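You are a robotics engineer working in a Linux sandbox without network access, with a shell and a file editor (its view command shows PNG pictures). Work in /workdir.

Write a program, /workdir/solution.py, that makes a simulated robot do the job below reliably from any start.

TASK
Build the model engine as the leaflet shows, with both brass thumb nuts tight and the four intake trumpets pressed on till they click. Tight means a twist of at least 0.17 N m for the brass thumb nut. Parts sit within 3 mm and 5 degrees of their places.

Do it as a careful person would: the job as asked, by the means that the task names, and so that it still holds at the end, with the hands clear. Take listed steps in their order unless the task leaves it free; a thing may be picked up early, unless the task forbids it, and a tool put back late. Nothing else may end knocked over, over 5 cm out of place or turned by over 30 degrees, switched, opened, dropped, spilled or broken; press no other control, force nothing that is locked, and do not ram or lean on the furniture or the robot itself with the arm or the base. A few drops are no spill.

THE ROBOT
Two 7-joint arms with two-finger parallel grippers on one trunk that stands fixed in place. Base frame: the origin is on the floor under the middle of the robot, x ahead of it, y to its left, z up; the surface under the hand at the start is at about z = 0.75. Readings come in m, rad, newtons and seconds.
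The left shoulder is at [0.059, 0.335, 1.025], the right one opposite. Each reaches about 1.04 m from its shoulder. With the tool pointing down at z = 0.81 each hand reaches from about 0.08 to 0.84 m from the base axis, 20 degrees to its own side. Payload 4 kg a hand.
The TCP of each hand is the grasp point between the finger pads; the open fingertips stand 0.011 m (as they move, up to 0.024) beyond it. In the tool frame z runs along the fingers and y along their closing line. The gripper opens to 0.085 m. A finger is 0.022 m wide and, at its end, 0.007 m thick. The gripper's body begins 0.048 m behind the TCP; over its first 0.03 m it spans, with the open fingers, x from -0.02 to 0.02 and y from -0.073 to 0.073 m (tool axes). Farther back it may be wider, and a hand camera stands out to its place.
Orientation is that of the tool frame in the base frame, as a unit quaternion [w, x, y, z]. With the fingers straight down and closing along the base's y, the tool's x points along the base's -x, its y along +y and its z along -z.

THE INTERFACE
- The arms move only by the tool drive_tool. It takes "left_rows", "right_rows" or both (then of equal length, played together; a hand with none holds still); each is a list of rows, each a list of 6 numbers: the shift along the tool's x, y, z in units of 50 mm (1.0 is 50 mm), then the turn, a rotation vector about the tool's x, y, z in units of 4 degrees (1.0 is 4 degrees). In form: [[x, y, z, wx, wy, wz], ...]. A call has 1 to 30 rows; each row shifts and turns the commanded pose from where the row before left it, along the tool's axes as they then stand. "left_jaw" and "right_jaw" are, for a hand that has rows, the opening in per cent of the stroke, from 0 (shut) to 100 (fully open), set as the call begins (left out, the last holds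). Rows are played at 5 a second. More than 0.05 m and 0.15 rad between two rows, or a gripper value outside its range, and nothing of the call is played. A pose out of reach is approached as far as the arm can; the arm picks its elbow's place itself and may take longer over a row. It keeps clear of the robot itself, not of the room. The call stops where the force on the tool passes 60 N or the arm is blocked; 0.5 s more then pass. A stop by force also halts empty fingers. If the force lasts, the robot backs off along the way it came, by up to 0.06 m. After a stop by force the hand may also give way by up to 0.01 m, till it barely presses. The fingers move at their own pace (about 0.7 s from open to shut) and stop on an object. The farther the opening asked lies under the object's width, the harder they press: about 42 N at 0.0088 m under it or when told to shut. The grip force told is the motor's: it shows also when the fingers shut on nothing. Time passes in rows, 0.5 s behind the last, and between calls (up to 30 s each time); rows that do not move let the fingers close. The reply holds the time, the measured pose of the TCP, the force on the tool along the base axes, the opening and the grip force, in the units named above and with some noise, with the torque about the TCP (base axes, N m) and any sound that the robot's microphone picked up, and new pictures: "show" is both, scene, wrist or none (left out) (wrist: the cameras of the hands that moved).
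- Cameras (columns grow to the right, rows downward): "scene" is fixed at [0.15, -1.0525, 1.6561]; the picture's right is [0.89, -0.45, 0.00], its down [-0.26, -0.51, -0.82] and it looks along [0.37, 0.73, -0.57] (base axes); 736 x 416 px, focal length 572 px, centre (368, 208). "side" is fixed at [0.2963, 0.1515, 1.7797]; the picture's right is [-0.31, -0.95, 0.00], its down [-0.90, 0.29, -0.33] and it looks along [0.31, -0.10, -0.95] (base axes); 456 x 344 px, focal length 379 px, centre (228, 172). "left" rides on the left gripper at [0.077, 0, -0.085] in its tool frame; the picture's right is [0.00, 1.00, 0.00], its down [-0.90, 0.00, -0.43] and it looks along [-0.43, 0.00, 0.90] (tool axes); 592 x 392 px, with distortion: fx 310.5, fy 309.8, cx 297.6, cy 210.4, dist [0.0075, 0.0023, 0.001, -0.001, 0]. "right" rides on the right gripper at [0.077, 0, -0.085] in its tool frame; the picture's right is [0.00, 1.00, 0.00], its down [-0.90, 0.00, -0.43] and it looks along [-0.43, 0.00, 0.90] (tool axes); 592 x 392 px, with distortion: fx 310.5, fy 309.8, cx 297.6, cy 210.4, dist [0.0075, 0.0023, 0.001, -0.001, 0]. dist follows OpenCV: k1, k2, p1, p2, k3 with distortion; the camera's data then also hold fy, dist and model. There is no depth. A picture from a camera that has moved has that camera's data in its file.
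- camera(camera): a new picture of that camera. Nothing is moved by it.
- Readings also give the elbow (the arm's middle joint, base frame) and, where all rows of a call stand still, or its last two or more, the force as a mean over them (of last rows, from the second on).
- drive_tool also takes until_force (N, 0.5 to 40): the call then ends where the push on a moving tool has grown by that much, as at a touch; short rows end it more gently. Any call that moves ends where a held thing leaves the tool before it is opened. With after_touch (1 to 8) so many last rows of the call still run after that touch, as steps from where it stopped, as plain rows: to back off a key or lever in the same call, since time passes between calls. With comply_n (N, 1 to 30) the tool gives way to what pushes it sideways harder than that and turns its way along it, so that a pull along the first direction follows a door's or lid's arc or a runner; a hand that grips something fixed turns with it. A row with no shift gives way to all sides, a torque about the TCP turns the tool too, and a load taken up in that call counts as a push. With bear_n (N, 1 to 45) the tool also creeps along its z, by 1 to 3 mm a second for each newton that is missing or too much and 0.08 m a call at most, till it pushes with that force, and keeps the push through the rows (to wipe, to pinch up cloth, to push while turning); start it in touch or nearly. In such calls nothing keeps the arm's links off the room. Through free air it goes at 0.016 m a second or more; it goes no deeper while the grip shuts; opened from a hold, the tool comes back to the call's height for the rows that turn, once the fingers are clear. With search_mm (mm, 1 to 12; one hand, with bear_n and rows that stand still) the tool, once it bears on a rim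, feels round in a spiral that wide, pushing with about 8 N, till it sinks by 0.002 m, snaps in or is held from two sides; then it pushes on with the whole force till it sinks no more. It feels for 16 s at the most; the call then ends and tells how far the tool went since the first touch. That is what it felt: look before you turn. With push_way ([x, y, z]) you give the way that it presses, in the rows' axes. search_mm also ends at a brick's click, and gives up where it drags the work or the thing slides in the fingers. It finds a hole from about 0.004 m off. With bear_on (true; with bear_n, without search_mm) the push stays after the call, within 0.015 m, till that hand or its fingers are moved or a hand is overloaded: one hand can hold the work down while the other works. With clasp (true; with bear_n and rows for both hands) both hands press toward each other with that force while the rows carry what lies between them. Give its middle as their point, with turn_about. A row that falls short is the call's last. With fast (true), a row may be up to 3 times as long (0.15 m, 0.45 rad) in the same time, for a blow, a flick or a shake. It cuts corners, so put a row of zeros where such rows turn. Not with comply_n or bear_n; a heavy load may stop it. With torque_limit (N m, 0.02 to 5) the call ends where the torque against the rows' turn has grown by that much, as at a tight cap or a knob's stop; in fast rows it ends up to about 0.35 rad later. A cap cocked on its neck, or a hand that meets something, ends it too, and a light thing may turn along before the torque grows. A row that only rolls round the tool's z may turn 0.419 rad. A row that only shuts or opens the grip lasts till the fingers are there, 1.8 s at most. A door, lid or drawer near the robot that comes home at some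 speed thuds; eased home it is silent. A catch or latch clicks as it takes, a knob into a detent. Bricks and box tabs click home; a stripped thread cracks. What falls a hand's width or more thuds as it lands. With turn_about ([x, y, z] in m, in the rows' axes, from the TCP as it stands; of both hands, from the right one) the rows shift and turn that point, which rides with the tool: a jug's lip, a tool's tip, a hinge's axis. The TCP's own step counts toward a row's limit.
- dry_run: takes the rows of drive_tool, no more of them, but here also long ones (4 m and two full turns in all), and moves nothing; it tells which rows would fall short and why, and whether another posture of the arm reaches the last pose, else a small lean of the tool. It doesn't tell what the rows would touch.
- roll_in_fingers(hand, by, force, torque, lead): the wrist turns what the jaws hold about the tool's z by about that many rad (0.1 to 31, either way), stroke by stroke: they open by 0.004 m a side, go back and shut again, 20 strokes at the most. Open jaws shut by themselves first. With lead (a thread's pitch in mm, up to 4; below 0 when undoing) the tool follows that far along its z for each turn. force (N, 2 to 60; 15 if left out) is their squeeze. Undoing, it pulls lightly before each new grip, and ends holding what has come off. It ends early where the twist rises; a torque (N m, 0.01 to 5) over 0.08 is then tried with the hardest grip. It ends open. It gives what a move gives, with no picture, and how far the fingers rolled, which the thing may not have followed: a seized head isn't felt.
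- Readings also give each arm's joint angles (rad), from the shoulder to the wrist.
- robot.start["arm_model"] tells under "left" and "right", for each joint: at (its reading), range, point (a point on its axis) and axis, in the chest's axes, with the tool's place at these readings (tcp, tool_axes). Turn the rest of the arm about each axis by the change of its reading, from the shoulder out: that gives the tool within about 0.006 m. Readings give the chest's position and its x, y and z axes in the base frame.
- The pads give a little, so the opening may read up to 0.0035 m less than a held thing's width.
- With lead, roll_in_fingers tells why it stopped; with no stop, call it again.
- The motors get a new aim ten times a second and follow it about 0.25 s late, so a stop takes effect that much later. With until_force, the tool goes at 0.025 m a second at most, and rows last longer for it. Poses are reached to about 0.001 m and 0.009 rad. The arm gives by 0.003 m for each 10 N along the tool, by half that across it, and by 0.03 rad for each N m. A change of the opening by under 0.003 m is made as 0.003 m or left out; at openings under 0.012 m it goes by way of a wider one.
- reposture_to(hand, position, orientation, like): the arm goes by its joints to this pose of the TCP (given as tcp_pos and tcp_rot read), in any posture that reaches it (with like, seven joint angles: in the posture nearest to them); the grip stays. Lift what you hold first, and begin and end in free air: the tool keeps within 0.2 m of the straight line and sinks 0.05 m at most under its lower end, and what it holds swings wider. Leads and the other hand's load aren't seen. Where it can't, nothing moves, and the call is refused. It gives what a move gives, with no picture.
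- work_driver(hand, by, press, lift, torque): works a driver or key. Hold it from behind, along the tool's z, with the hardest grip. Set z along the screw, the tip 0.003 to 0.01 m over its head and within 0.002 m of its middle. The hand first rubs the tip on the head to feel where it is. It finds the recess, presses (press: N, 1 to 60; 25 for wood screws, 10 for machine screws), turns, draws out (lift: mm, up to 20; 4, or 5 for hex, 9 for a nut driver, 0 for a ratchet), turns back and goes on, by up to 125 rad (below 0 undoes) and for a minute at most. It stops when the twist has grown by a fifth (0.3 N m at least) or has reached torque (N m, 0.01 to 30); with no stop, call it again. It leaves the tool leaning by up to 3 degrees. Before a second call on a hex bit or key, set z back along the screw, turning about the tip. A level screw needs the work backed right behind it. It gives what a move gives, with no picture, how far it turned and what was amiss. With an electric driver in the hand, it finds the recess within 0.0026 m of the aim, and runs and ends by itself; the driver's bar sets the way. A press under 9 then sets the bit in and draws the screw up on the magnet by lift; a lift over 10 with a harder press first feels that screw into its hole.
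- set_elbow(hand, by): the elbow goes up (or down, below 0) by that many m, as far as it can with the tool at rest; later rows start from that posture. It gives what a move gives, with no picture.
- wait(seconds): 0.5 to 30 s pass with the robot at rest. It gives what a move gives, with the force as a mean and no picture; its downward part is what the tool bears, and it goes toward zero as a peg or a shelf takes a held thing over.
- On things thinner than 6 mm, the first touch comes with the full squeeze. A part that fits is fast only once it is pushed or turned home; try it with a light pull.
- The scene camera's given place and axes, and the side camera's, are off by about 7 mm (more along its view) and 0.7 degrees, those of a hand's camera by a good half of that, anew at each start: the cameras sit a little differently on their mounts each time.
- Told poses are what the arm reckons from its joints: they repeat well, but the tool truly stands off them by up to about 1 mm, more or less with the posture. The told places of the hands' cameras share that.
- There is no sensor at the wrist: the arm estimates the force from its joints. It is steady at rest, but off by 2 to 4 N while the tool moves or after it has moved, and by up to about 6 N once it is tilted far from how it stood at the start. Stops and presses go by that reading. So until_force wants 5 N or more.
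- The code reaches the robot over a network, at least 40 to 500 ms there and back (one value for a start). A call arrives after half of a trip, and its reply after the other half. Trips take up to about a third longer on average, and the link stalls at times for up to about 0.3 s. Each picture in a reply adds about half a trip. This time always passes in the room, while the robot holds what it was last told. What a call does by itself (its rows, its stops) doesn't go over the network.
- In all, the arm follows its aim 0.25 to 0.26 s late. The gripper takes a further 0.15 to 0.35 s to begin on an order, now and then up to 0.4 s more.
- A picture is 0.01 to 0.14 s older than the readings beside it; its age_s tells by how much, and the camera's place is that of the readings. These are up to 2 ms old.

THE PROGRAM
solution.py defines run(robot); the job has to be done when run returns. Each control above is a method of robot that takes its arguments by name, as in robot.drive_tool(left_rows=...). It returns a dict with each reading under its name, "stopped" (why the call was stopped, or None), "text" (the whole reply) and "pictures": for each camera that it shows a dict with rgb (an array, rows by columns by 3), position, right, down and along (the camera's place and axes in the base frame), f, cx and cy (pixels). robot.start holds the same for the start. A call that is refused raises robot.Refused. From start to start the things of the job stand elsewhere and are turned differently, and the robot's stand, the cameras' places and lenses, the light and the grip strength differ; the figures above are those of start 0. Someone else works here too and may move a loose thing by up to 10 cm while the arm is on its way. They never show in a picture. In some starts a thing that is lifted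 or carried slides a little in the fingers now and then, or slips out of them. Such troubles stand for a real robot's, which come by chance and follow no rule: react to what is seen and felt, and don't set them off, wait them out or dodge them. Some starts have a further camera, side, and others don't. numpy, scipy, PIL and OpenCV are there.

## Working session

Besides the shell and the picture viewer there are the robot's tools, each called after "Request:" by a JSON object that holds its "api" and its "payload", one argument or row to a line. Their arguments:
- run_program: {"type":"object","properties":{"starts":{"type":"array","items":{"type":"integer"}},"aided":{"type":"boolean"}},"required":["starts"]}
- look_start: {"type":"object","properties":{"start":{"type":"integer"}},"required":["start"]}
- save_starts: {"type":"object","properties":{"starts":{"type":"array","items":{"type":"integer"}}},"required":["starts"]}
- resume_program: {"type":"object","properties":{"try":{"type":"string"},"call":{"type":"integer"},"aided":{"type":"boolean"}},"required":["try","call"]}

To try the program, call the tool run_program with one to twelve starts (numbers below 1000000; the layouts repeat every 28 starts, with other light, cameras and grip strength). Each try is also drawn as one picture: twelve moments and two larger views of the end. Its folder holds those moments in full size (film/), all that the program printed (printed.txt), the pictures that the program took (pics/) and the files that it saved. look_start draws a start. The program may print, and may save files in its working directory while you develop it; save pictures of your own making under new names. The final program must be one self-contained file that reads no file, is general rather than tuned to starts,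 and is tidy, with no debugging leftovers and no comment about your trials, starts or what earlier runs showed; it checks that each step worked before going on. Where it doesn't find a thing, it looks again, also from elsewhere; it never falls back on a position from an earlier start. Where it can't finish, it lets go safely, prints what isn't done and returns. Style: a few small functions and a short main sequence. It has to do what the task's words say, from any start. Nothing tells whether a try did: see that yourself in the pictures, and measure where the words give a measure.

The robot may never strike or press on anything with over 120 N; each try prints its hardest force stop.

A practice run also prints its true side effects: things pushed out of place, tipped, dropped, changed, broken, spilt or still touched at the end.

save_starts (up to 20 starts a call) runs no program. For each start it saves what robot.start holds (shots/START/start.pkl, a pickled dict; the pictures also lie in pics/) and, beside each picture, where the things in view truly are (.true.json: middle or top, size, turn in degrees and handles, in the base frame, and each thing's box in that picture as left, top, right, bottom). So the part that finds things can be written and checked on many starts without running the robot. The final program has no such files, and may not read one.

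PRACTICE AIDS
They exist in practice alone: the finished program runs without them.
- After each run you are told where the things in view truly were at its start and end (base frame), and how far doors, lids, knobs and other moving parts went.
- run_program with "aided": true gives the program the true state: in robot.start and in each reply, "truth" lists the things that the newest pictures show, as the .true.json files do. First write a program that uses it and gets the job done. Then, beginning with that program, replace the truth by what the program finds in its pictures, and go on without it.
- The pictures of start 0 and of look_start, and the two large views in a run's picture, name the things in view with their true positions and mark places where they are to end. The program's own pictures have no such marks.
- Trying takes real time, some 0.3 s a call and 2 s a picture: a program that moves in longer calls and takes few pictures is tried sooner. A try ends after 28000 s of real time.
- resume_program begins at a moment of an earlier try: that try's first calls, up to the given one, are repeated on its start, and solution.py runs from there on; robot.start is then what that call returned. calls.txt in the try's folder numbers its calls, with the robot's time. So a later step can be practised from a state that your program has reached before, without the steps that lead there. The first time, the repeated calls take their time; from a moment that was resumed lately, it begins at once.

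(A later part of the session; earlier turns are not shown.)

```bash
cd /workdir/dev; wc -l src/*.py; cat src/1_shapes.py src/2_vision.py
```

```text
  294 src/1_shapes.py
  296 src/2_vision.py
  143 src/3_parts.py
  190 src/4_hands.py
   94 src/5_plan.py
  247 src/6_shop.py
  238 src/7_work.py
 1502 total
"""Builds the model engine of the leaflet with two arms and their hand cameras.

Lengths are in mm and angles in degrees; a pose is a 4 x 4 matrix. Every part is found
by fitting a wire model of it to the edges in the hand cameras' pictures.
"""
import re
from collections import Counter
from contextlib import suppress
from dataclasses import dataclass, field, replace
from functools import cached_property, lru_cache
from itertools import product, takewhile

import cv2
import numpy as np
from numpy.linalg import inv, norm
from scipy.ndimage import maximum_filter1d
from scipy.spatial import KDTree
from scipy.spatial.transform import Rotation

TABLE = 750.0
BENCH = (320, 940, -560, 560)  # x and y range in which parts are looked for
X, Y, Z = np.eye(3)
GREY, RED, GOLD, NOT_GREY, NOT_GOLD = (0, 1), (1, 1), (2, 1), (0, 0), (2, 0)  # tints, and if they are there


# ---------------------------------------------------------------- poses

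def frame(x=0, y=0, z=0, yaw=0, pitch=0, roll=0):
    """The pose with this origin and these turns about z, y and x."""
    return rigid(Rotation.from_euler("ZYX", [yaw, pitch, roll], degrees=True), (x, y, z))


def rigid(rotation, origin):
    pose = np.eye(4)
    pose[:3, :3], pose[:3, 3] = rotation.as_matrix(), origin
    return pose


def nudge(step):
    """The pose of a small step: three shifts and a rotation vector."""
    return rigid(Rotation.from_rotvec(step[3:], degrees=True), step[:3])


def as_step(pose):
    return np.r_[pose[:3, 3], Rotation.from_matrix(pose[:3, :3]).as_rotvec(degrees=True)]


def shifted(pose, by):
    return frame(*by) @ pose


def moved(pose, points):
    return np.asarray(points) @ pose[:3, :3].T + pose[:3, 3]


def heading(vector):
    return np.degrees(np.arctan2(vector[..., 1], vector[..., 0]))


def apart(a, b):
    return norm(a[:3, 3] - b[:3, 3])


# ---------------------------------------------------------------- wire models

class Shape:
    """Boxes and rods, with points along the edges that a camera sees of them."""

    def __init__(self, pitch=3.0, bonus=0.0):
        self.pitch = pitch
        self.bonus = bonus              # added to its edges' score: above 0 if glints drown them
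        self.solids = np.zeros((0, 9))  # centre, half size, 1 for each axis across a rod
        self.marks = np.zeros((0, 7))   # point, direction, radius if it is a rod's side
        self.probes = np.zeros((0, 5))  # point, which tint, whether it is there

    def line(self, a, b, radius=0.0):
        a, way = np.array(a, float), np.subtract(b, a)
        count = max(2, round(norm(way) / self.pitch))
        points = a + np.outer((np.arange(count) + 0.5) / count, way)
        self.marks = np.r_[self.marks, np.c_[points, [[*way / norm(way), radius]] * count]]
        return self

    def outline(self, xs, ys, z):
        for x, y in zip(xs, ys):
            self.line((x, ys[0], z), (x, ys[1], z)).line((xs[0], y, z), (xs[1], y, z))
        return self

    def ring(self, centre, radius, axis=Z):
        count = max(12, round(8 * radius / self.pitch))
        angle = (np.arange(count)[:, None] + 0.5) * 2 * np.pi / count
        out = np.cos(angle) * np.roll(axis, 1) + np.sin(angle) * np.roll(axis, 2)
        marks = np.c_[centre + radius * out, np.cross(axis, out), np.zeros(count)]
        self.marks = np.r_[self.marks, marks]
        return self

    def solid(self, xs, ys, zs):
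        spans = np.array([xs, ys, zs], float)
        self.solids = np.r_[self.solids, [[*spans.mean(1), *np.ptp(spans, axis=1) / 2, 0, 0, 0]]]
        return self

    def box(self, xs, ys, zs):
        for x, y in product(xs, ys):
            self.line((x, y, zs[0]), (x, y, zs[1]))
        return self.solid(xs, ys, zs).outline(xs, ys, zs[0]).outline(xs, ys, zs[1])

    def rod(self, radius, span, axis=Z, at=(0, 0, 0), rims=(0, 1)):
        ends = at + np.outer(span, axis)
        half = radius * (1 - axis) + axis * np.ptp(span) / 2
        self.solids = np.r_[self.solids, [[*ends.mean(0), *half, *1 - axis]]]
        for rim in rims:
            self.ring(ends[rim], radius, axis)
        return self.line(*ends, radius).line(*ends, -radius)

    def paint(self, xs, ys, zs, colour):
        self.probes = np.r_[self.probes, [(*point, *colour) for point in product(xs, ys, zs)]]
        return self

    def joined(self, other, at=(0, 0, 0)):
        both = Shape()
        both.solids = np.r_[self.solids, other.solids + np.r_[at, np.zeros(6)]]
        both.marks, both.probes = np.r_[self.marks, other.marks + np.r_[at, np.zeros(4)]], self.probes
        return both

    def edges(self, eye):
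        """Points and directions of the edges that are in sight from the eye."""
        points, ways, radius = self.marks[:, :3], self.marks[:, 3:6], self.marks[:, 6:]
        out = eye - points
        out -= ways * (out * ways).sum(1, keepdims=True)
        far = norm(out, axis=1, keepdims=True) + 1e-9
        lean = np.clip(radius / far, -1, 1)
        points = points + radius * (out * lean + np.cross(ways, out) * np.sqrt(1 - lean ** 2)) / far
        seen = (abs(lean[:, 0]) < 0.9) & ~self.hides(points, eye)
        return points[seen], ways[seen]

    def hides(self, points, eye):
        """Whether the line from each point to the eye runs through a solid."""
        centre, half, across = np.split(self.solids, 3, axis=1)
        half = half - 0.3
        start, way = points[:, None] - centre, (eye - points)[:, None] + 1e-9
        first, last = (-half * np.sign(way) - start) / way, (half * np.sign(way) - start) / way
        a, b = (way ** 2 * across).sum(2) + 1e-12, (way * start * across).sum(2)
        c = (start ** 2 * across).sum(2) - (half * across).max(1) ** 2
        root, is_rod = np.sqrt(np.maximum(b * b - a * c, 0)), across.any(1)
        first = np.maximum(first.max(2), np.where(is_rod, (-b - root) / a, 0))
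        last = np.minimum(last.min(2), np.where(is_rod, (-b + root) / a, 1))
        return (np.maximum(first, 0) < np.minimum(last, 1)).any(1)

    def gap(self, points):
        """About how far each point is from the solids; below 0 inside."""
        centre, half, across = np.split(self.solids, 3, axis=1)
        off = abs(points[:, None] - centre)
        off = np.where(across, norm(off * across, axis=2, keepdims=True), off)
        return (off - half).max(2).min(1)

    @cached_property
    def skin(self):
        """Points spread over the solids' surfaces."""
        found = []
        for centre, half, across in self.solids.reshape(-1, 3, 3):
            steps = [np.linspace(-1, 1, 2 + int(min(h / 3, 1 + h / 8))) for h in half]
            unit = np.array([p for p in product(*steps) if np.abs(p).max() == 1])
            reach = np.maximum(norm(unit * across, axis=1, keepdims=True), 1)
            found.append(centre + half * np.where(across, unit / reach, unit))
        return np.vstack(found)


def both(size):
    return -size, size


STUDS = ((-68, 10), (68, -10))
CYLINDERS = (-42, -14, 14, 42)
SPIGOT_ROW = -29
DECK, BLOCK_TOP, HEAD_TOP, COVER_TOP, STUD_TOP = 43.7, 83.7, 103.7, 127.7, 139


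def crankcase():
    shape = Shape(4).solid(both(102), both(48), (1, 15)).outline(both(102), both(48), 15)
    shape.outline(both(102), both(48), 2).outline(both(35), (-43, -33), 15.3)
    shape.outline(both(78), both(21), 15.3).outline(both(56), both(15), DECK)
    for side in both(1):
        shape.solid(both(78), (15 * side, 21 * side), (15, DECK))
        shape.line((-78, 21 * side, DECK), (78, 21 * side, DECK))
        for end in both(1):
            shape.solid((56 * end, 78 * end), (4.2 * side, 21 * side), (15, DECK))
            shape.line((56 * end, 4.2 * side, DECK), (78 * end, 4.2 * side, DECK))
            shape.line((78 * end, 4.2 * side, DECK), (78 * end, 21 * side, DECK))
            shape.line((78 * end, 21 * side, 15), (78 * end, 21 * side, DECK))
    for x, y in STUDS:
        shape.rod(3, (DECK, STUD_TOP), at=(x, y, 0), rims=())
    shape.paint(range(-30, 31, 10), [38], [15], GREY).paint(range(-30, 31, 10), [-38], [15], NOT_GREY)
    return shape.paint(both(92), (-40, 0, 40), [15], GREY)


def drilled(shape, top):
    """Block, head and cover each have a hole for either stud."""
    for x, y in STUDS:
        shape.ring((x, y, top), 3.4)
    return shape


def block():
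    shape = drilled(Shape().box(both(78), both(17.6), (0, 40)), 40)
    for x in CYLINDERS:
        shape.ring((x, 0, 40), 12.8)
    return shape.paint(both(68), both(8), [30], GREY).paint(both(28), both(12), [30], GREY)


def head():
    shape = drilled(Shape().box(both(78), both(17.6), (0, 20)), 20).box(both(55), (-39, -17.6), (8, 20))
    for x, side in product(both(26), both(1)):
        shape.box((x - 3, x + 3), (3.8 * side, 9 * side), (20, 33))
    for x in CYLINDERS:
        shape.rod(5, (20, 26.5), at=(x, SPIGOT_ROW, 0), rims=(0,)).ring((x, SPIGOT_ROW, 27.5), 4)
    return shape.paint((-70, -40, 0, 40, 70), [0], [15], GREY).paint(CYLINDERS, [-30], [15], GREY)


def cover():
    shape = Shape().box(both(78), both(17), (0, 20.5)).solid(both(75), both(14), (20, 24))
    return drilled(shape, 24).paint(range(-70, 71, 28), both(12), [18], RED)


def crankshaft():
    shape = Shape(bonus=0.4).rod(3.9, (-80, -51), X, rims=()).rod(3.9, (51, 80), X, rims=())
    for x, side in product(CYLINDERS, both(6.5)):
        shape.rod(11.5, (x + side - 2.5, x + side + 2.5), X).paint([x + side], [0], [5], GREY)
        shape.paint([x + side], [3 * side], [0], NOT_GREY)
    shape.paint([84.5], (-8, 0, 8), [5], GREY).paint([-84], (-4, 0, 4), [2], GOLD)
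    return shape.rod(16.9, (80.9, 88), X).rod(10, (-86.6, -81.1), X)


def camshaft():
    shape = Shape(2, bonus=0.6).rod(3, both(51), X)
    for x, side in product((7, 17.5, 34.5, 46), both(1)):
        shape.rod(5.3, (x * side - 3, x * side + 3), X).paint([x * side], both(1), [1], GREY)
    shape.paint((-50, -48, 48, 50), both(1), [0], GREY).paint((-57, -55, 55, 57), both(1), [0], NOT_GREY)
    return shape.paint(range(-48, 49, 8), both(8.5), [0], NOT_GREY)


def shaft_rest():
    """Its thin plate is modelled as sunk into the table, since a fingertip may well land on it."""
    shape = Shape(bonus=0.1).solid(both(71), both(36), (-4, -2)).outline(both(71), both(36), 4)
    for end, side in product(both(1), repeat=2):
        shape.box((61.3 * end, 68.7 * end), (16.7 + 5.8 * side, 16.7 + 12 * side), (4, 29.3))
        shape.box((23.5 * end, 28.5 * end), (-20.4 + 5 * side, -20.4 + 10 * side), (4, 22))
    return shape.paint(both(50), (-30, -10), [4], NOT_GREY)


def liner():
    shape = Shape(2, bonus=-0.14).rod(9.9, (0, 25), rims=(0,)).rod(12, (25, 28), rims=(1,)).ring(28 * Z, 7.9)
    return shape.paint(both(7), both(7), [28], NOT_GOLD).paint(both(14), both(14), [28], NOT_GREY)


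def thumb_nut():
    shape = Shape(2).rod(12.4, (5, 14), rims=(0,)).ring(15 * Z, 11.85).ring(15 * Z, 3.2)
    return shape.paint(both(6), both(6), [13], GOLD)


def trumpet():
    shape = Shape(2).rod(9.1, (0, 3)).rod(7, (3, 34), rims=()).rod(10.8, (41, 42), rims=(1,))
    return shape.solid(both(6), both(6), (34, 41)).paint([0], both(4), (4, 15, 27, 38), GOLD)


def tip_depth(width):
    """How far the fingertips stand beyond the TCP at this opening."""
    return np.sqrt(57.5 ** 2 - (width / 2 - 5.5) ** 2) - 33


@lru_cache
def gripper_shape(width):
    """Fingers and gripper body, in the tool's frame."""
    shape, tip = Shape(), tip_depth(width)
    for side in both(1):
        for half, thick, near, far in ((11, 7.5, 0, 10), (11, 12, 10, 34), (15, 28, 34, 62)):
            shape.solid(both(half), (side * width / 2, side * (width / 2 + thick)), (tip - far, tip - near))
    return shape.solid(both(20), both(63 + width / 8), (-100, -48))


@lru_cache
def hand_shape(width):
    """The gripper with the camera and the wrist behind it."""
    shape = Shape().solid((-62, 38), both(38), (-140, -76)).solid((62, 102), both(14), (-114, -78))
    return shape.solid((-46, 74), both(47), (-240, -140)).joined(gripper_shape(width))


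def pad_edges(width):
    """The edges of the finger pads that the hand's own camera sees."""
    shape, tip = Shape(2), tip_depth(width)
    for side in both(1):
        y = side * width / 2
        shape.line((-11, y, tip - 34), (-11, y, tip - 4)).line((-8, y, tip), (8, y, tip))
        shape.line((11, y + 1.55 * side, tip - 32), (11, y + 1.55 * side, tip - 4))
        shape.line((10.4, y + side, tip - 0.6), (10.4, y + 6 * side, tip - 0.6))
    return shape


# ---------------------------------------------------------------- seeing

MOUNT = frame(77, 0, -84.3, pitch=-25.5) @ frame(yaw=90)  # a hand camera in its tool's frame
ON_TABLE = (20, 20, 0.3, 0.05, 0.05, 20)  # how far a fit may shift and turn a thing, per axis


def grain(image):
    """Edge directions as complex numbers of the doubled angle, of length near 1 on a clear edge."""
    shade = cv2.GaussianBlur(np.log(image + 15), (0, 0), 0.8)
    gx, gy = (cv2.Sobel(shade, -1, dx, 1 - dx, scale=1 / 8) for dx in (1, 0))
    xx, yy, xy = (cv2.transform(a * b, np.ones((1, 3))) for a, b in ((gx, gx), (gy, gy), (gx, gy)))
    return (xx - yy + 2j * xy) / (xx + yy + 0.004)


class View:
    """One picture of a hand camera, with the place it was taken from."""

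    def __init__(self, picture, hand):
        self.hand, self.width = hand, hand.width
        self.lens = np.array([[picture["f"], 0, picture["cx"]],
                              [0, picture.get("fy", picture["f"]), picture["cy"]], [0, 0, 1]])
        bent = np.array(picture.get("dist", np.zeros(5)), float)
        self.image = cv2.undistort(picture["rgb"].astype(np.float32), self.lens, bent)
        axes = np.c_[picture["right"], picture["down"], picture["along"]]
        self.tool = rigid(Rotation.from_matrix(axes), 1000 * np.array(picture["position"])) @ inv(MOUNT)
        self.blockers = [(gripper_shape(round(self.width - 2)), self.tool)]

    @property
    def camera(self):
        return self.tool @ self.hand.mount

    @cached_property
    def grain(self):
        return grain(self.image)

    @cached_property
    def hue(self):
        shade = np.log(self.image + 10)
        return cv2.transform(shade, np.array([[-1.0, 0, 1], [1, -1, 0], [0, 1, -1]]))

    @cached_property
    def tint(self):
        """How much greyer, redder and more golden than the wooden table each pixel is: 0 to 1."""
        return np.clip((self.hue - self.hand.wood - 0.1) / 0.22, 0, 1).astype(np.float32)

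    def pixels(self, points):
        """Where points of the camera's frame show."""
        return points[..., :2] / np.maximum(points[..., 2:], 1) * self.lens.diagonal()[:2] + self.lens[:2, 2]

    def shows(self, points, others=()):
        """Which points of the base frame lie in the picture with nothing in front of them."""
        spots = self.pixels(moved(inv(self.camera), points))
        seen = ((spots > 6) & (spots < np.subtract(self.image.shape[1::-1], 7))).all(1)
        for shape, pose in [*self.blockers, *others]:
            back = inv(pose)
            seen[seen] = ~shape.hides(moved(back, points[seen]), moved(back, self.camera[:3, 3]))
        return seen

    def edges(self, shape, pose, others=()):
        points, ways = shape.edges(moved(inv(pose), self.camera[:3, 3]))
        seen = self.shows(moved(pose, points), others)
        return points[seen], ways[seen]

    def trace(self, edges, pose):
        """The pixels of model edges and the unit vectors across them."""
        to_camera = inv(self.camera) @ pose
        spots = self.pixels(moved(to_camera, edges[0]))
        along = self.pixels(moved(to_camera, edges[0] + 0.1 * edges[1])) - spots
        return spots, along[:, ::-1] * (1, -1) / (norm(along, axis=1, keepdims=True) + 1e-9)

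    def sample(self, spots, image=None):
        spots = spots.astype(np.float32)
        return cv2.remap(self.image if image is None else image, spots[..., 0], spots[..., 1],
                         cv2.INTER_CUBIC, borderMode=cv2.BORDER_REPLICATE)

    def agreement(self, edges, pose):
        """For each model edge point, how well the picture's edges run along it: -1 to 1."""
        spots, across = self.trace(edges, pose)
        column, row = np.clip(np.rint(spots), 0, np.subtract(self.image.shape[1::-1], 1)).astype(int).T
        return (self.grain[row, column] * (across @ (1, -1j)) ** 2).real

    def miscolour(self, shape, pose, others=()):
        """For each of the model's colour probes in sight, how wrong the picture's tint is: 0 to 1."""
        points, (which, wanted) = moved(pose, shape.probes[:, :3]), shape.probes[:, 3:].T
        tints = self.sample(self.pixels(moved(inv(self.camera), points))[None], self.tint)[0]
        return abs(which.astype(int).choose(tints.T) - wanted)[self.shows(points, others)]

    def measure(self, edges, pose, reach):
        """Pixels from each model edge point to the picture's edge, their weights, and
        how each point's pixel follows a step of the thing."""
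        spots, across = self.trace(edges, pose)
        steps = np.arange(-reach - 1, reach + 1.1, 0.5)
        strip = spots[:, None] + steps[:, None] * across[:, None]
        colour = sum(self.sample(strip + k * across[:, None, ::-1] * (1, -1)) for k in (-1, 0, 1)) / 3
        slope = norm(colour[:, 2:] - colour[:, :-2], axis=2)
        peaks = (slope[:, 1:-1] >= slope[:, :-2]) & (slope[:, 1:-1] > slope[:, 2:])
        liking = peaks * np.sqrt(slope[:, 1:-1]) * np.exp(-(steps[2:-2] / reach) ** 2)
        best, rows = liking.argmax(1), np.arange(len(spots))
        before, peak, after = (slope[rows, best + k] for k in range(3))
        miss = steps[best + 2] + 0.25 * (before - after) / np.minimum(before - 2 * peak + after, -1e-6)
        weight = peaks.any(1) * np.clip((peak - 3) / 17, 0, 1)
        to_camera = inv(self.camera) @ pose
        points, gain = moved(to_camera, edges[0]), across * self.lens.diagonal()[:2]
        pull = np.c_[gain, -(gain * points[:, :2]).sum(1) / points[:, 2]] / points[:, 2:] @ to_camera[:3, :3]
        return np.where(weight > 0, miss, 0), weight, np.c_[pull, np.radians(np.cross(edges[0], pull))]


def solve(miss, weight, slopes, reach, stiffness, drift):
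    """The step that best explains the misses, outliers aside, against a spring to the first guess."""
    step = np.zeros(len(stiffness))
    for _ in range(6):
        trust = weight / (1 + ((miss - slopes @ step) / (0.2 * reach)) ** 2) / 4
        firmness = slopes.T @ (trust[:, None] * slopes) + stiffness
        step = np.linalg.solve(firmness, slopes.T @ (trust * miss) - stiffness @ drift)
    return step


def sightings(shape, pose, views, others=()):
    found = [(view, view.edges(shape, pose, others)) for view in views]
    return [(view, edges) for view, edges in found if len(edges[0]) > 5]


def rating(shape, agreement, miscolour):
    return (agreement + shape.bonus) * np.maximum(1.2 - 1.2 * miscolour / max(shape.probes[:, 4].mean(), 0.5), 0)


def likeness(shape, pose, views, others=()):
    """How well the pictures' edges bear out a thing at this pose: about 0 for not at all, 1 at best."""
    lines = [view.agreement(edges, pose) for view, edges in sightings(shape, pose, views, others)]
    return np.concatenate(lines + [np.zeros(10)]).mean()


def match(shape, pose, views, others=()):
    """The same by edges and colour together, for a thing on the table."""
    wrong = [view.miscolour(shape, pose, others) for view in views]
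    return rating(shape, likeness(shape, pose, views, others), np.concatenate(wrong + [[1]]).mean())


def fit(shape, guess, views, play=ON_TABLE, others=(), axes=None, reaches=(9, 5, 3, 2, 2)):
    """The pose near the guess at which the model's edges lie on the pictures'.
    The play is about the given axes; without them, about the guess's own."""
    pose = guess
    basis = np.kron(np.eye(2), np.eye(3) if axes is None else guess[:3, :3].T @ axes[:3, :3])
    stiffness = basis @ np.diag(np.power(play, -2.0)) @ basis.T
    for turn, reach in enumerate(reaches):
        if turn in (0, 2):
            seen = sightings(shape, pose, views, others)
        if not seen:
            break
        parts = map(np.concatenate, zip(*[view.measure(edges, pose, reach) for view, edges in seen]))
        pose = pose @ nudge(solve(*parts, reach, stiffness, as_step(inv(guess) @ pose)))
    return pose


def best_fit(shape, guesses, views, play, others=(), axes=None):
    """The likeness and pose of the best fit from these guesses, of which the first has a lead."""
    poses = [fit(shape, guess, views, play, others, axes) for guess in guesses]
    scores = np.array([likeness(shape, pose, views, others) for pose in poses])
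    best = np.argmax(scores + 0.12 * (np.arange(len(poses)) == 0))
    return scores[best], poses[best]


def calibrate(views, shape=None, pose=None, reaches=(5, 3, 2, 2)):
    """Fits the cameras' mounts to their hands' own fingers and, if given, to a thing on the table."""
    hands = list({view.hand.name: view.hand for view in views}.values())
    stiffness = np.diag(np.power((20.0, 20, 20, 2, 2, 2) * len(hands) + (20, 20, 0.02, 0.02, 0.02, 20), -2))
    for reach in reaches:
        rows = []
        for view in views:
            marks = pad_edges(view.width).marks
            targets = [((marks[:, :3], marks[:, 3:6]), view.tool, 0)]
            targets += [(edges, pose, 1) for _, edges in sightings(shape, pose, [view])] if shape else []
            for edges, place, is_free in targets:
                miss, weight, slopes = view.measure(edges, place, reach)
                link = inv(view.camera) @ place
                pull, twist = slopes[:, :3] @ link[:3, :3].T, slopes[:, 3:] @ link[:3, :3].T
                twist = twist + np.radians(np.cross(link[:3, 3], pull))
                by_mounts = np.kron([hand is view.hand for hand in hands], np.c_[-pull, -twist])
                rows.append((miss, weight, np.c_[by_mounts, is_free * slopes]))
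        drift = np.concatenate([as_step(inv(MOUNT) @ hand.mount) for hand in hands] + [np.zeros(6)])
        steps = solve(*map(np.concatenate, zip(*rows)), reach, stiffness, drift).reshape(-1, 6)
        for hand, step in zip(hands, steps):
            hand.mount = hand.mount @ nudge(step)
        pose = pose @ nudge(steps[-1]) if shape else None


def find_mount(hand, views):
    """A first calibration from the fingers alone, wherever the camera sits on its mount."""
    pads = [(view, np.split(pad_edges(view.width).marks[::2, :6], 2, axis=1)) for view in views]

    def fitness(mount):
        hand.mount = mount
        return np.mean([view.agreement(edges, view.tool).mean() for view, edges in pads])

    def refined(mount):
        hand.mount = mount
        calibrate(views, reaches=(6, 4, 3, 2, 2))
        return hand.mount

    shifts = product(np.arange(-10, 10.1, 1.25), np.arange(-10, 10.1, 2.5), np.arange(-12, 12.1, 4))
    mounts = sorted((MOUNT @ frame(*shift) for shift in shifts), key=fitness)
    hand.mount = max(map(refined, mounts[-8:]), key=fitness)


def flattened(image, warp, size):
    return cv2.warpPerspective(image, warp, size, flags=cv2.WARP_INVERSE_MAP | cv2.INTER_LINEAR)


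class PlanView:
    """Several views laid over each other at any height, to search a stretch of the table."""
    CELL, LAYER, WAYS, RIM = 1.5, 5, 8, 80

    def __init__(self, views, area, others=()):
        self.views, self.others, self.corner = views, others, np.array(area[::2], float)
        self.size = tuple(int(np.ptp(span) / self.CELL) for span in (area[:2], area[2:]))
        self.layers = {}

    @cached_property
    def masks(self):
        """For each view, a small picture of how much each pixel counts."""
        masks = []
        for view in self.views:
            columns, rows = np.meshgrid(*(np.arange(0, n, 4) for n in view.image.shape[1::-1]))
            rays = np.c_[columns.ravel(), rows.ravel(), np.ones(rows.size)] @ inv(view.lens).T
            fall = np.maximum(-rays @ view.camera[2, :3], 0.01)
            on_table = moved(view.camera, rays * ((view.camera[2, 3] - TABLE) / fall)[:, None])
            free = view.shows(on_table, self.others).reshape(rows.shape)
            steep = (fall / norm(rays, axis=1)).reshape(rows.shape)
            masks.append((cv2.erode(free.astype(np.uint8), np.ones((3, 3))) * steep ** 2).astype(np.float32))
        return masks

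    def layer(self, index):
        """Maps of what lies at this height: one for each edge direction, then the tints."""
        if index not in self.layers:
            total = np.zeros((*self.size[::-1], 6), np.float32)
            plane = np.array([[self.CELL, 0, self.corner[0]], [0, self.CELL, self.corner[1]],
                              [0, 0, TABLE + index * self.LAYER], [0, 0, 1]])
            for view, mask in zip(self.views, self.masks):
                warp = view.lens @ inv(view.camera)[:3] @ plane
                weight = flattened(mask, np.diag([0.25, 0.25, 1]) @ warp, self.size)
                x, y, w, h = cv2.boundingRect((weight > 0).astype(np.uint8))
                if w > 4 and h > 4:
                    warp = warp @ [[1, 0, x], [0, 1, y], [0, 0, 1]]
                    lines, tint = grain(flattened(view.image, warp, (w, h))), flattened(view.tint, warp, (w, h))
                    maps = np.dstack([lines.real, lines.imag, tint, np.ones((h, w), np.float32)])
                    total[y:y + h, x:x + w] += maps * weight[y:y + h, x:x + w, None]
            real, imaginary, *tints = np.moveaxis(total[..., :5] / (total[..., 5:] + 0.1), 2, 0)
            angles = np.arange(self.WAYS, dtype=np.float32) * 2 * np.pi / self.WAYS
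            maps = [real * np.cos(angle) + imaginary * np.sin(angle) for angle in angles] + tints
            self.layers[index] = [np.pad(one, self.RIM) for one in maps]
        return self.layers[index]

    def under(self, point, which):
        """One of the maps, shifted so that each cell holds what lies at this offset from it."""
        x, y = np.rint(point[:2] / self.CELL).astype(int) + self.RIM
        return self.layer(round(point[2] / self.LAYER))[which][y:y + self.size[1], x:x + self.size[0]]

    def search(self, shape, lie, yaws, count):
        """The likeliest poses of a thing that lies so on the table, turned by one of the yaws."""
        points, ways = shape.edges(moved(inv(lie), 1e4 * Z))
        level = np.flatnonzero((abs(ways @ lie[2, :3]) < 0.5) & (moved(lie, points)[:, 2] > 4))
        level = level[np.linspace(0, len(level) - 1, min(len(level), 90)).astype(int)]
        best, best_yaw = np.zeros(self.size[::-1], np.float32), np.zeros(self.size[::-1])
        for yaw in yaws:
            pose, lines, wrong = frame(yaw=yaw) @ lie, np.zeros_like(best), np.zeros_like(best)
            for point, way in zip(moved(pose, points[level]), ways[level] @ pose[:3, :3].T):
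                lines += self.under(point, round((heading(way) + 90) * self.WAYS / 180) % self.WAYS)
            for point, (which, wanted) in zip(moved(pose, shape.probes[:, :3]), shape.probes[:, 3:]):
                wrong += abs(self.under(point, self.WAYS + int(which)) - int(wanted))
            score = rating(shape, lines / len(level), wrong / len(shape.probes))
            best_yaw[score > best] = yaw
            best = np.maximum(best, score)
        peaks = np.argwhere((best > 0) & (best == cv2.dilate(best, np.ones((7, 7)))))
        peaks = peaks[np.argsort(-best[tuple(peaks.T)])[:count]]
        return [frame(*self.corner + self.CELL * peak[::-1], TABLE, best_yaw[tuple(peak)]) @ lie for peak in peaks]

    def clutter(self):
        """Points on whatever else is on the table: other kits and the leaning leaflets."""
        def maps(index):
            return [one[self.RIM:-self.RIM, self.RIM:-self.RIM] for one in self.layer(index)[self.WAYS:]]

        def points(mask, z):
            return np.c_[self.corner + 4 * self.CELL * np.argwhere(mask[::4, ::4])[:, ::-1], np.full(mask[::4, ::4].sum(), z)]

        found, filled = [], True
        for index in range(10):
            filled &= cv2.blur(np.max(maps(index), axis=0), (3, 3)) > 0.7
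            found.append(points(filled, TABLE + index * self.LAYER))
        found = [layer[layer[:, 0] < 770] for layer in found]
        grey, other = maps(0)[0], cv2.blur(np.max(maps(0), axis=0), (41, 21))
        edge = cv2.blur(np.roll(grey, -3, 1) - np.roll(grey, 3, 1), (1, 31))
        feet = points((edge > 0.45) & (np.roll(other, -22, 1) > 0.55), TABLE)
        found += [feet[feet[:, 0] > 750] + (0.53 * z, 0, z) for z in range(0, 260, 15)]
        return np.vstack(found)
```

```bash
cd /workdir/dev; cat src/3_parts.py
```

```text
# ---------------------------------------------------------------- the parts

DOWN = frame(pitch=180)  # fingers down, camera on the robot's side


@dataclass(eq=False)
class Grip:
    held: np.ndarray   # the part's pose in the tool's frame
    width: float
    final: bool        # whether the part can be fitted to the engine in this grip
    cost: float = 0
    spare: float = 13  # how much wider than the part the fingers open

    @property
    def opening(self):
        return self.width + self.spare


@dataclass(eq=False)
class Lie:
    """A way in which a part may rest on the table."""
    pose: np.ndarray
    yaws: range
    play: tuple = ON_TABLE


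@dataclass(eq=False)
class Kind:
    """A kind of part: its model, and how it may lie and be taken."""
    name: str
    shape: Shape
    lies: list                                 # the first is the handiest
    grips: list = field(default_factory=list)
    twins: list = field(default_factory=list)  # turns that leave it as it is
    rocks: list = field(default_factory=list)  # leans that the closing fingers may give it


@dataclass(eq=False)
class Part:
    kind: Kind
    lie: Lie
    pose: np.ndarray

    def reaches_into(self, other):
        middles = moved(inv(other.pose) @ self.pose, self.kind.shape.solids[:, :3])
        return other.kind.shape.gap(middles).min() < 0

    def is_plausible(self, others):
        """Whether it is clear of the others, and borne by one of them or the table. The rest is found later
        than the crankshaft on it, and its posts may stand between a shaft's webs."""
        skin = moved(self.pose, self.kind.shape.skin)
        is_borne = self.kind is CRANKSHAFT or skin[:, 2].min() < TABLE + 3 or any(
            other.kind.shape.gap(moved(inv(other.pose), skin)).min() < 8 for other in others)
        return is_borne and not any(self.reaches_into(other) or other.reaches_into(self)
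                                    for other in others if REST not in (self.kind, other.kind))


@dataclass(eq=False)
class Step:
    """One part's way onto the engine, in the crankcase's frame."""
    kind: Kind
    seat: tuple
    level: float      # the height that the fingertips have to stay above
    entry: float      # the part's height just before it meets what guides it
    aside: float = 0  # how far off to look from, if the part hides its seat
    force: float = 15
    nudges: tuple = ((0, 0), (1, 0), (-1, 0), (0, 1), (0, -1))  # tried in turn where it does not go in


def turned(pose, step, play=ON_TABLE, ends=(0, 180)):
    return [Lie(pose, range(end, end + 180, step), play) for end in ends]


def grips(tips, floor, width, tilts, final, lie=np.eye(4), **more):
    """Grips from above on a part that lies so, tilted about the closing line by each of the tilts.
    The fingertips are at tips, or as much higher as keeps their corners above the floor."""
    found = []
    for tilt, yaw in product(tilts, (0, 180)):
        height = max(tips[2], floor + 11 * abs(np.sin(np.radians(tilt))))
        tool = frame(*tips[:2], height, pitch=tilt) @ frame(yaw=yaw) @ DOWN @ frame(z=-tip_depth(width))
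        found.append(Grip(inv(tool) @ lie, width, abs(tilt) <= final, **more))
    return found


def rocking(y, z):
    return [frame(y=y, z=z, roll=roll) @ frame(y=-y, z=-z) for roll in both(10)]


SLOPING = (20, 20, 8, 0.01, 8, 20)  # a shaft lies on the table, on a wooden rest or half on each
STANDING = [Lie(frame(), range(1), ON_TABLE[:5] + (0.01,))]
TOPPLED = frame(-21, 0, 9.2, pitch=87.5)
TILTS = (0, -10, 10, -20, 20, -30, 30)
FLIPS = [frame(), frame(yaw=180)]
ROLLS = [frame(roll=roll) for roll in TILTS]
SPINS = [frame(yaw=yaw) for yaw in range(0, 360, 15)]

BLOCK = Kind("cylinder block", block(), turned(frame(), 3, ends=[0]),
             grips((0, 0, 12), 4, 35.6, TILTS, 20), FLIPS, rocking(0, 25))
HEAD = Kind("cylinder head", head(), turned(frame(), 3),
            grips((0, -10.7, 4), 2, 57, TILTS, 20), [frame()], rocking(-10.7, 14))
COVER = Kind("cam cover", cover(), turned(frame(), 3, ends=[0]),
             grips((0, 0, 10), 9, 35, TILTS, 20), FLIPS, rocking(0, 17))
CRANKSHAFT = Kind("crankshaft", crankshaft(),
                  turned(frame(z=13.5, pitch=-2.4), 3, SLOPING) + turned(frame(z=24), 3, SLOPING),
                  [grip for x in (14, 0, 28) for grip in grips((x, 0, -5), -8, 23.5, TILTS, 10, cost=abs(x - 14) / 10)],
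                  ROLLS)
CAMSHAFT = Kind("camshaft", camshaft(),
                turned(frame(z=5.8), 4, ends=[0]) + [Lie(frame(z=z), range(0, 180, 4), SLOPING) for z in (11, 19)],
                grips((0, 0, -4), -4, 12, TILTS, 10, spare=8)
                + grips((40, 0, -4), -4, 12, (0, 20, 40), -1, spare=8, cost=12),
                [flip @ roll for flip in FLIPS for roll in ROLLS])
LINER = Kind("cylinder liner", liner(), STANDING, grips((0, 0, 20), 2, 24, TILTS, 20), SPINS)
NUT = Kind("thumb nut", thumb_nut(), STANDING, grips((0, 0, 3), 2, 25, TILTS, 0), SPINS)
TRUMPET = Kind("intake trumpet", trumpet(), STANDING + turned(TOPPLED, 10),
               grips((0, 0, 32), 2, 22, TILTS, 0)
               + grips((-7, 0, 2), 2, 14.2, (35, 45, 55), 0, TOPPLED)
               + grips((-3, 0, 2), 2, 14.2, TILTS, -1, TOPPLED)
               + grips((0, 0, 2), 2, 42, (20, -20, 30, -30), -1, frame(yaw=90) @ TOPPLED), SPINS)

REST = Kind("shafts' rest", shaft_rest(), turned(frame(), 3))

OVER_STUDS = STUD_TOP + 5
STEPS = [Step(CRANKSHAFT, (0, 0, 39), DECK, DECK + 20),
         Step(BLOCK, (0, 0, DECK), DECK, OVER_STUDS, 50),
         *[Step(LINER, (x, 0, BLOCK_TOP - 28), BLOCK_TOP, BLOCK_TOP + 6) for x in CYLINDERS],
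         Step(HEAD, (0, 0, BLOCK_TOP), BLOCK_TOP, OVER_STUDS, 55),
         Step(CAMSHAFT, (0, 0, HEAD_TOP + 10.3), HEAD_TOP, HEAD_TOP + 22, 45,
              nudges=((4, 0), (-4, 0), (0, 1.5), (0, -1.5), (8, 0), (-8, 0))),
         Step(COVER, (0, 0, HEAD_TOP), HEAD_TOP, OVER_STUDS, 50),
         *[Step(NUT, (x, y, COVER_TOP), COVER_TOP, OVER_STUDS) for x, y in STUDS],
         *[Step(TRUMPET, (x, SPIGOT_ROW, HEAD_TOP), HEAD_TOP, COVER_TOP + 4, force=10) for x in CYLINDERS]]


def candidates(wanted, plan):
    """(match, part) for the places where the views seem to show the wanted parts, best first."""
    found = []
    for kind, lie in [(kind, lie) for kind in wanted for lie in kind.lies]:
        for guess in plan.search(kind.shape, lie.pose, lie.yaws, 2 * wanted[kind] + 1):
            pose = fit(kind.shape, guess, plan.views, lie.play, plan.others, guess @ inv(lie.pose), (5, 3, 2, 2))
            found.append((match(kind.shape, pose, plan.views, plan.others), Part(kind, lie, pose)))
    return sorted(found, key=lambda entry: -entry[0])
```

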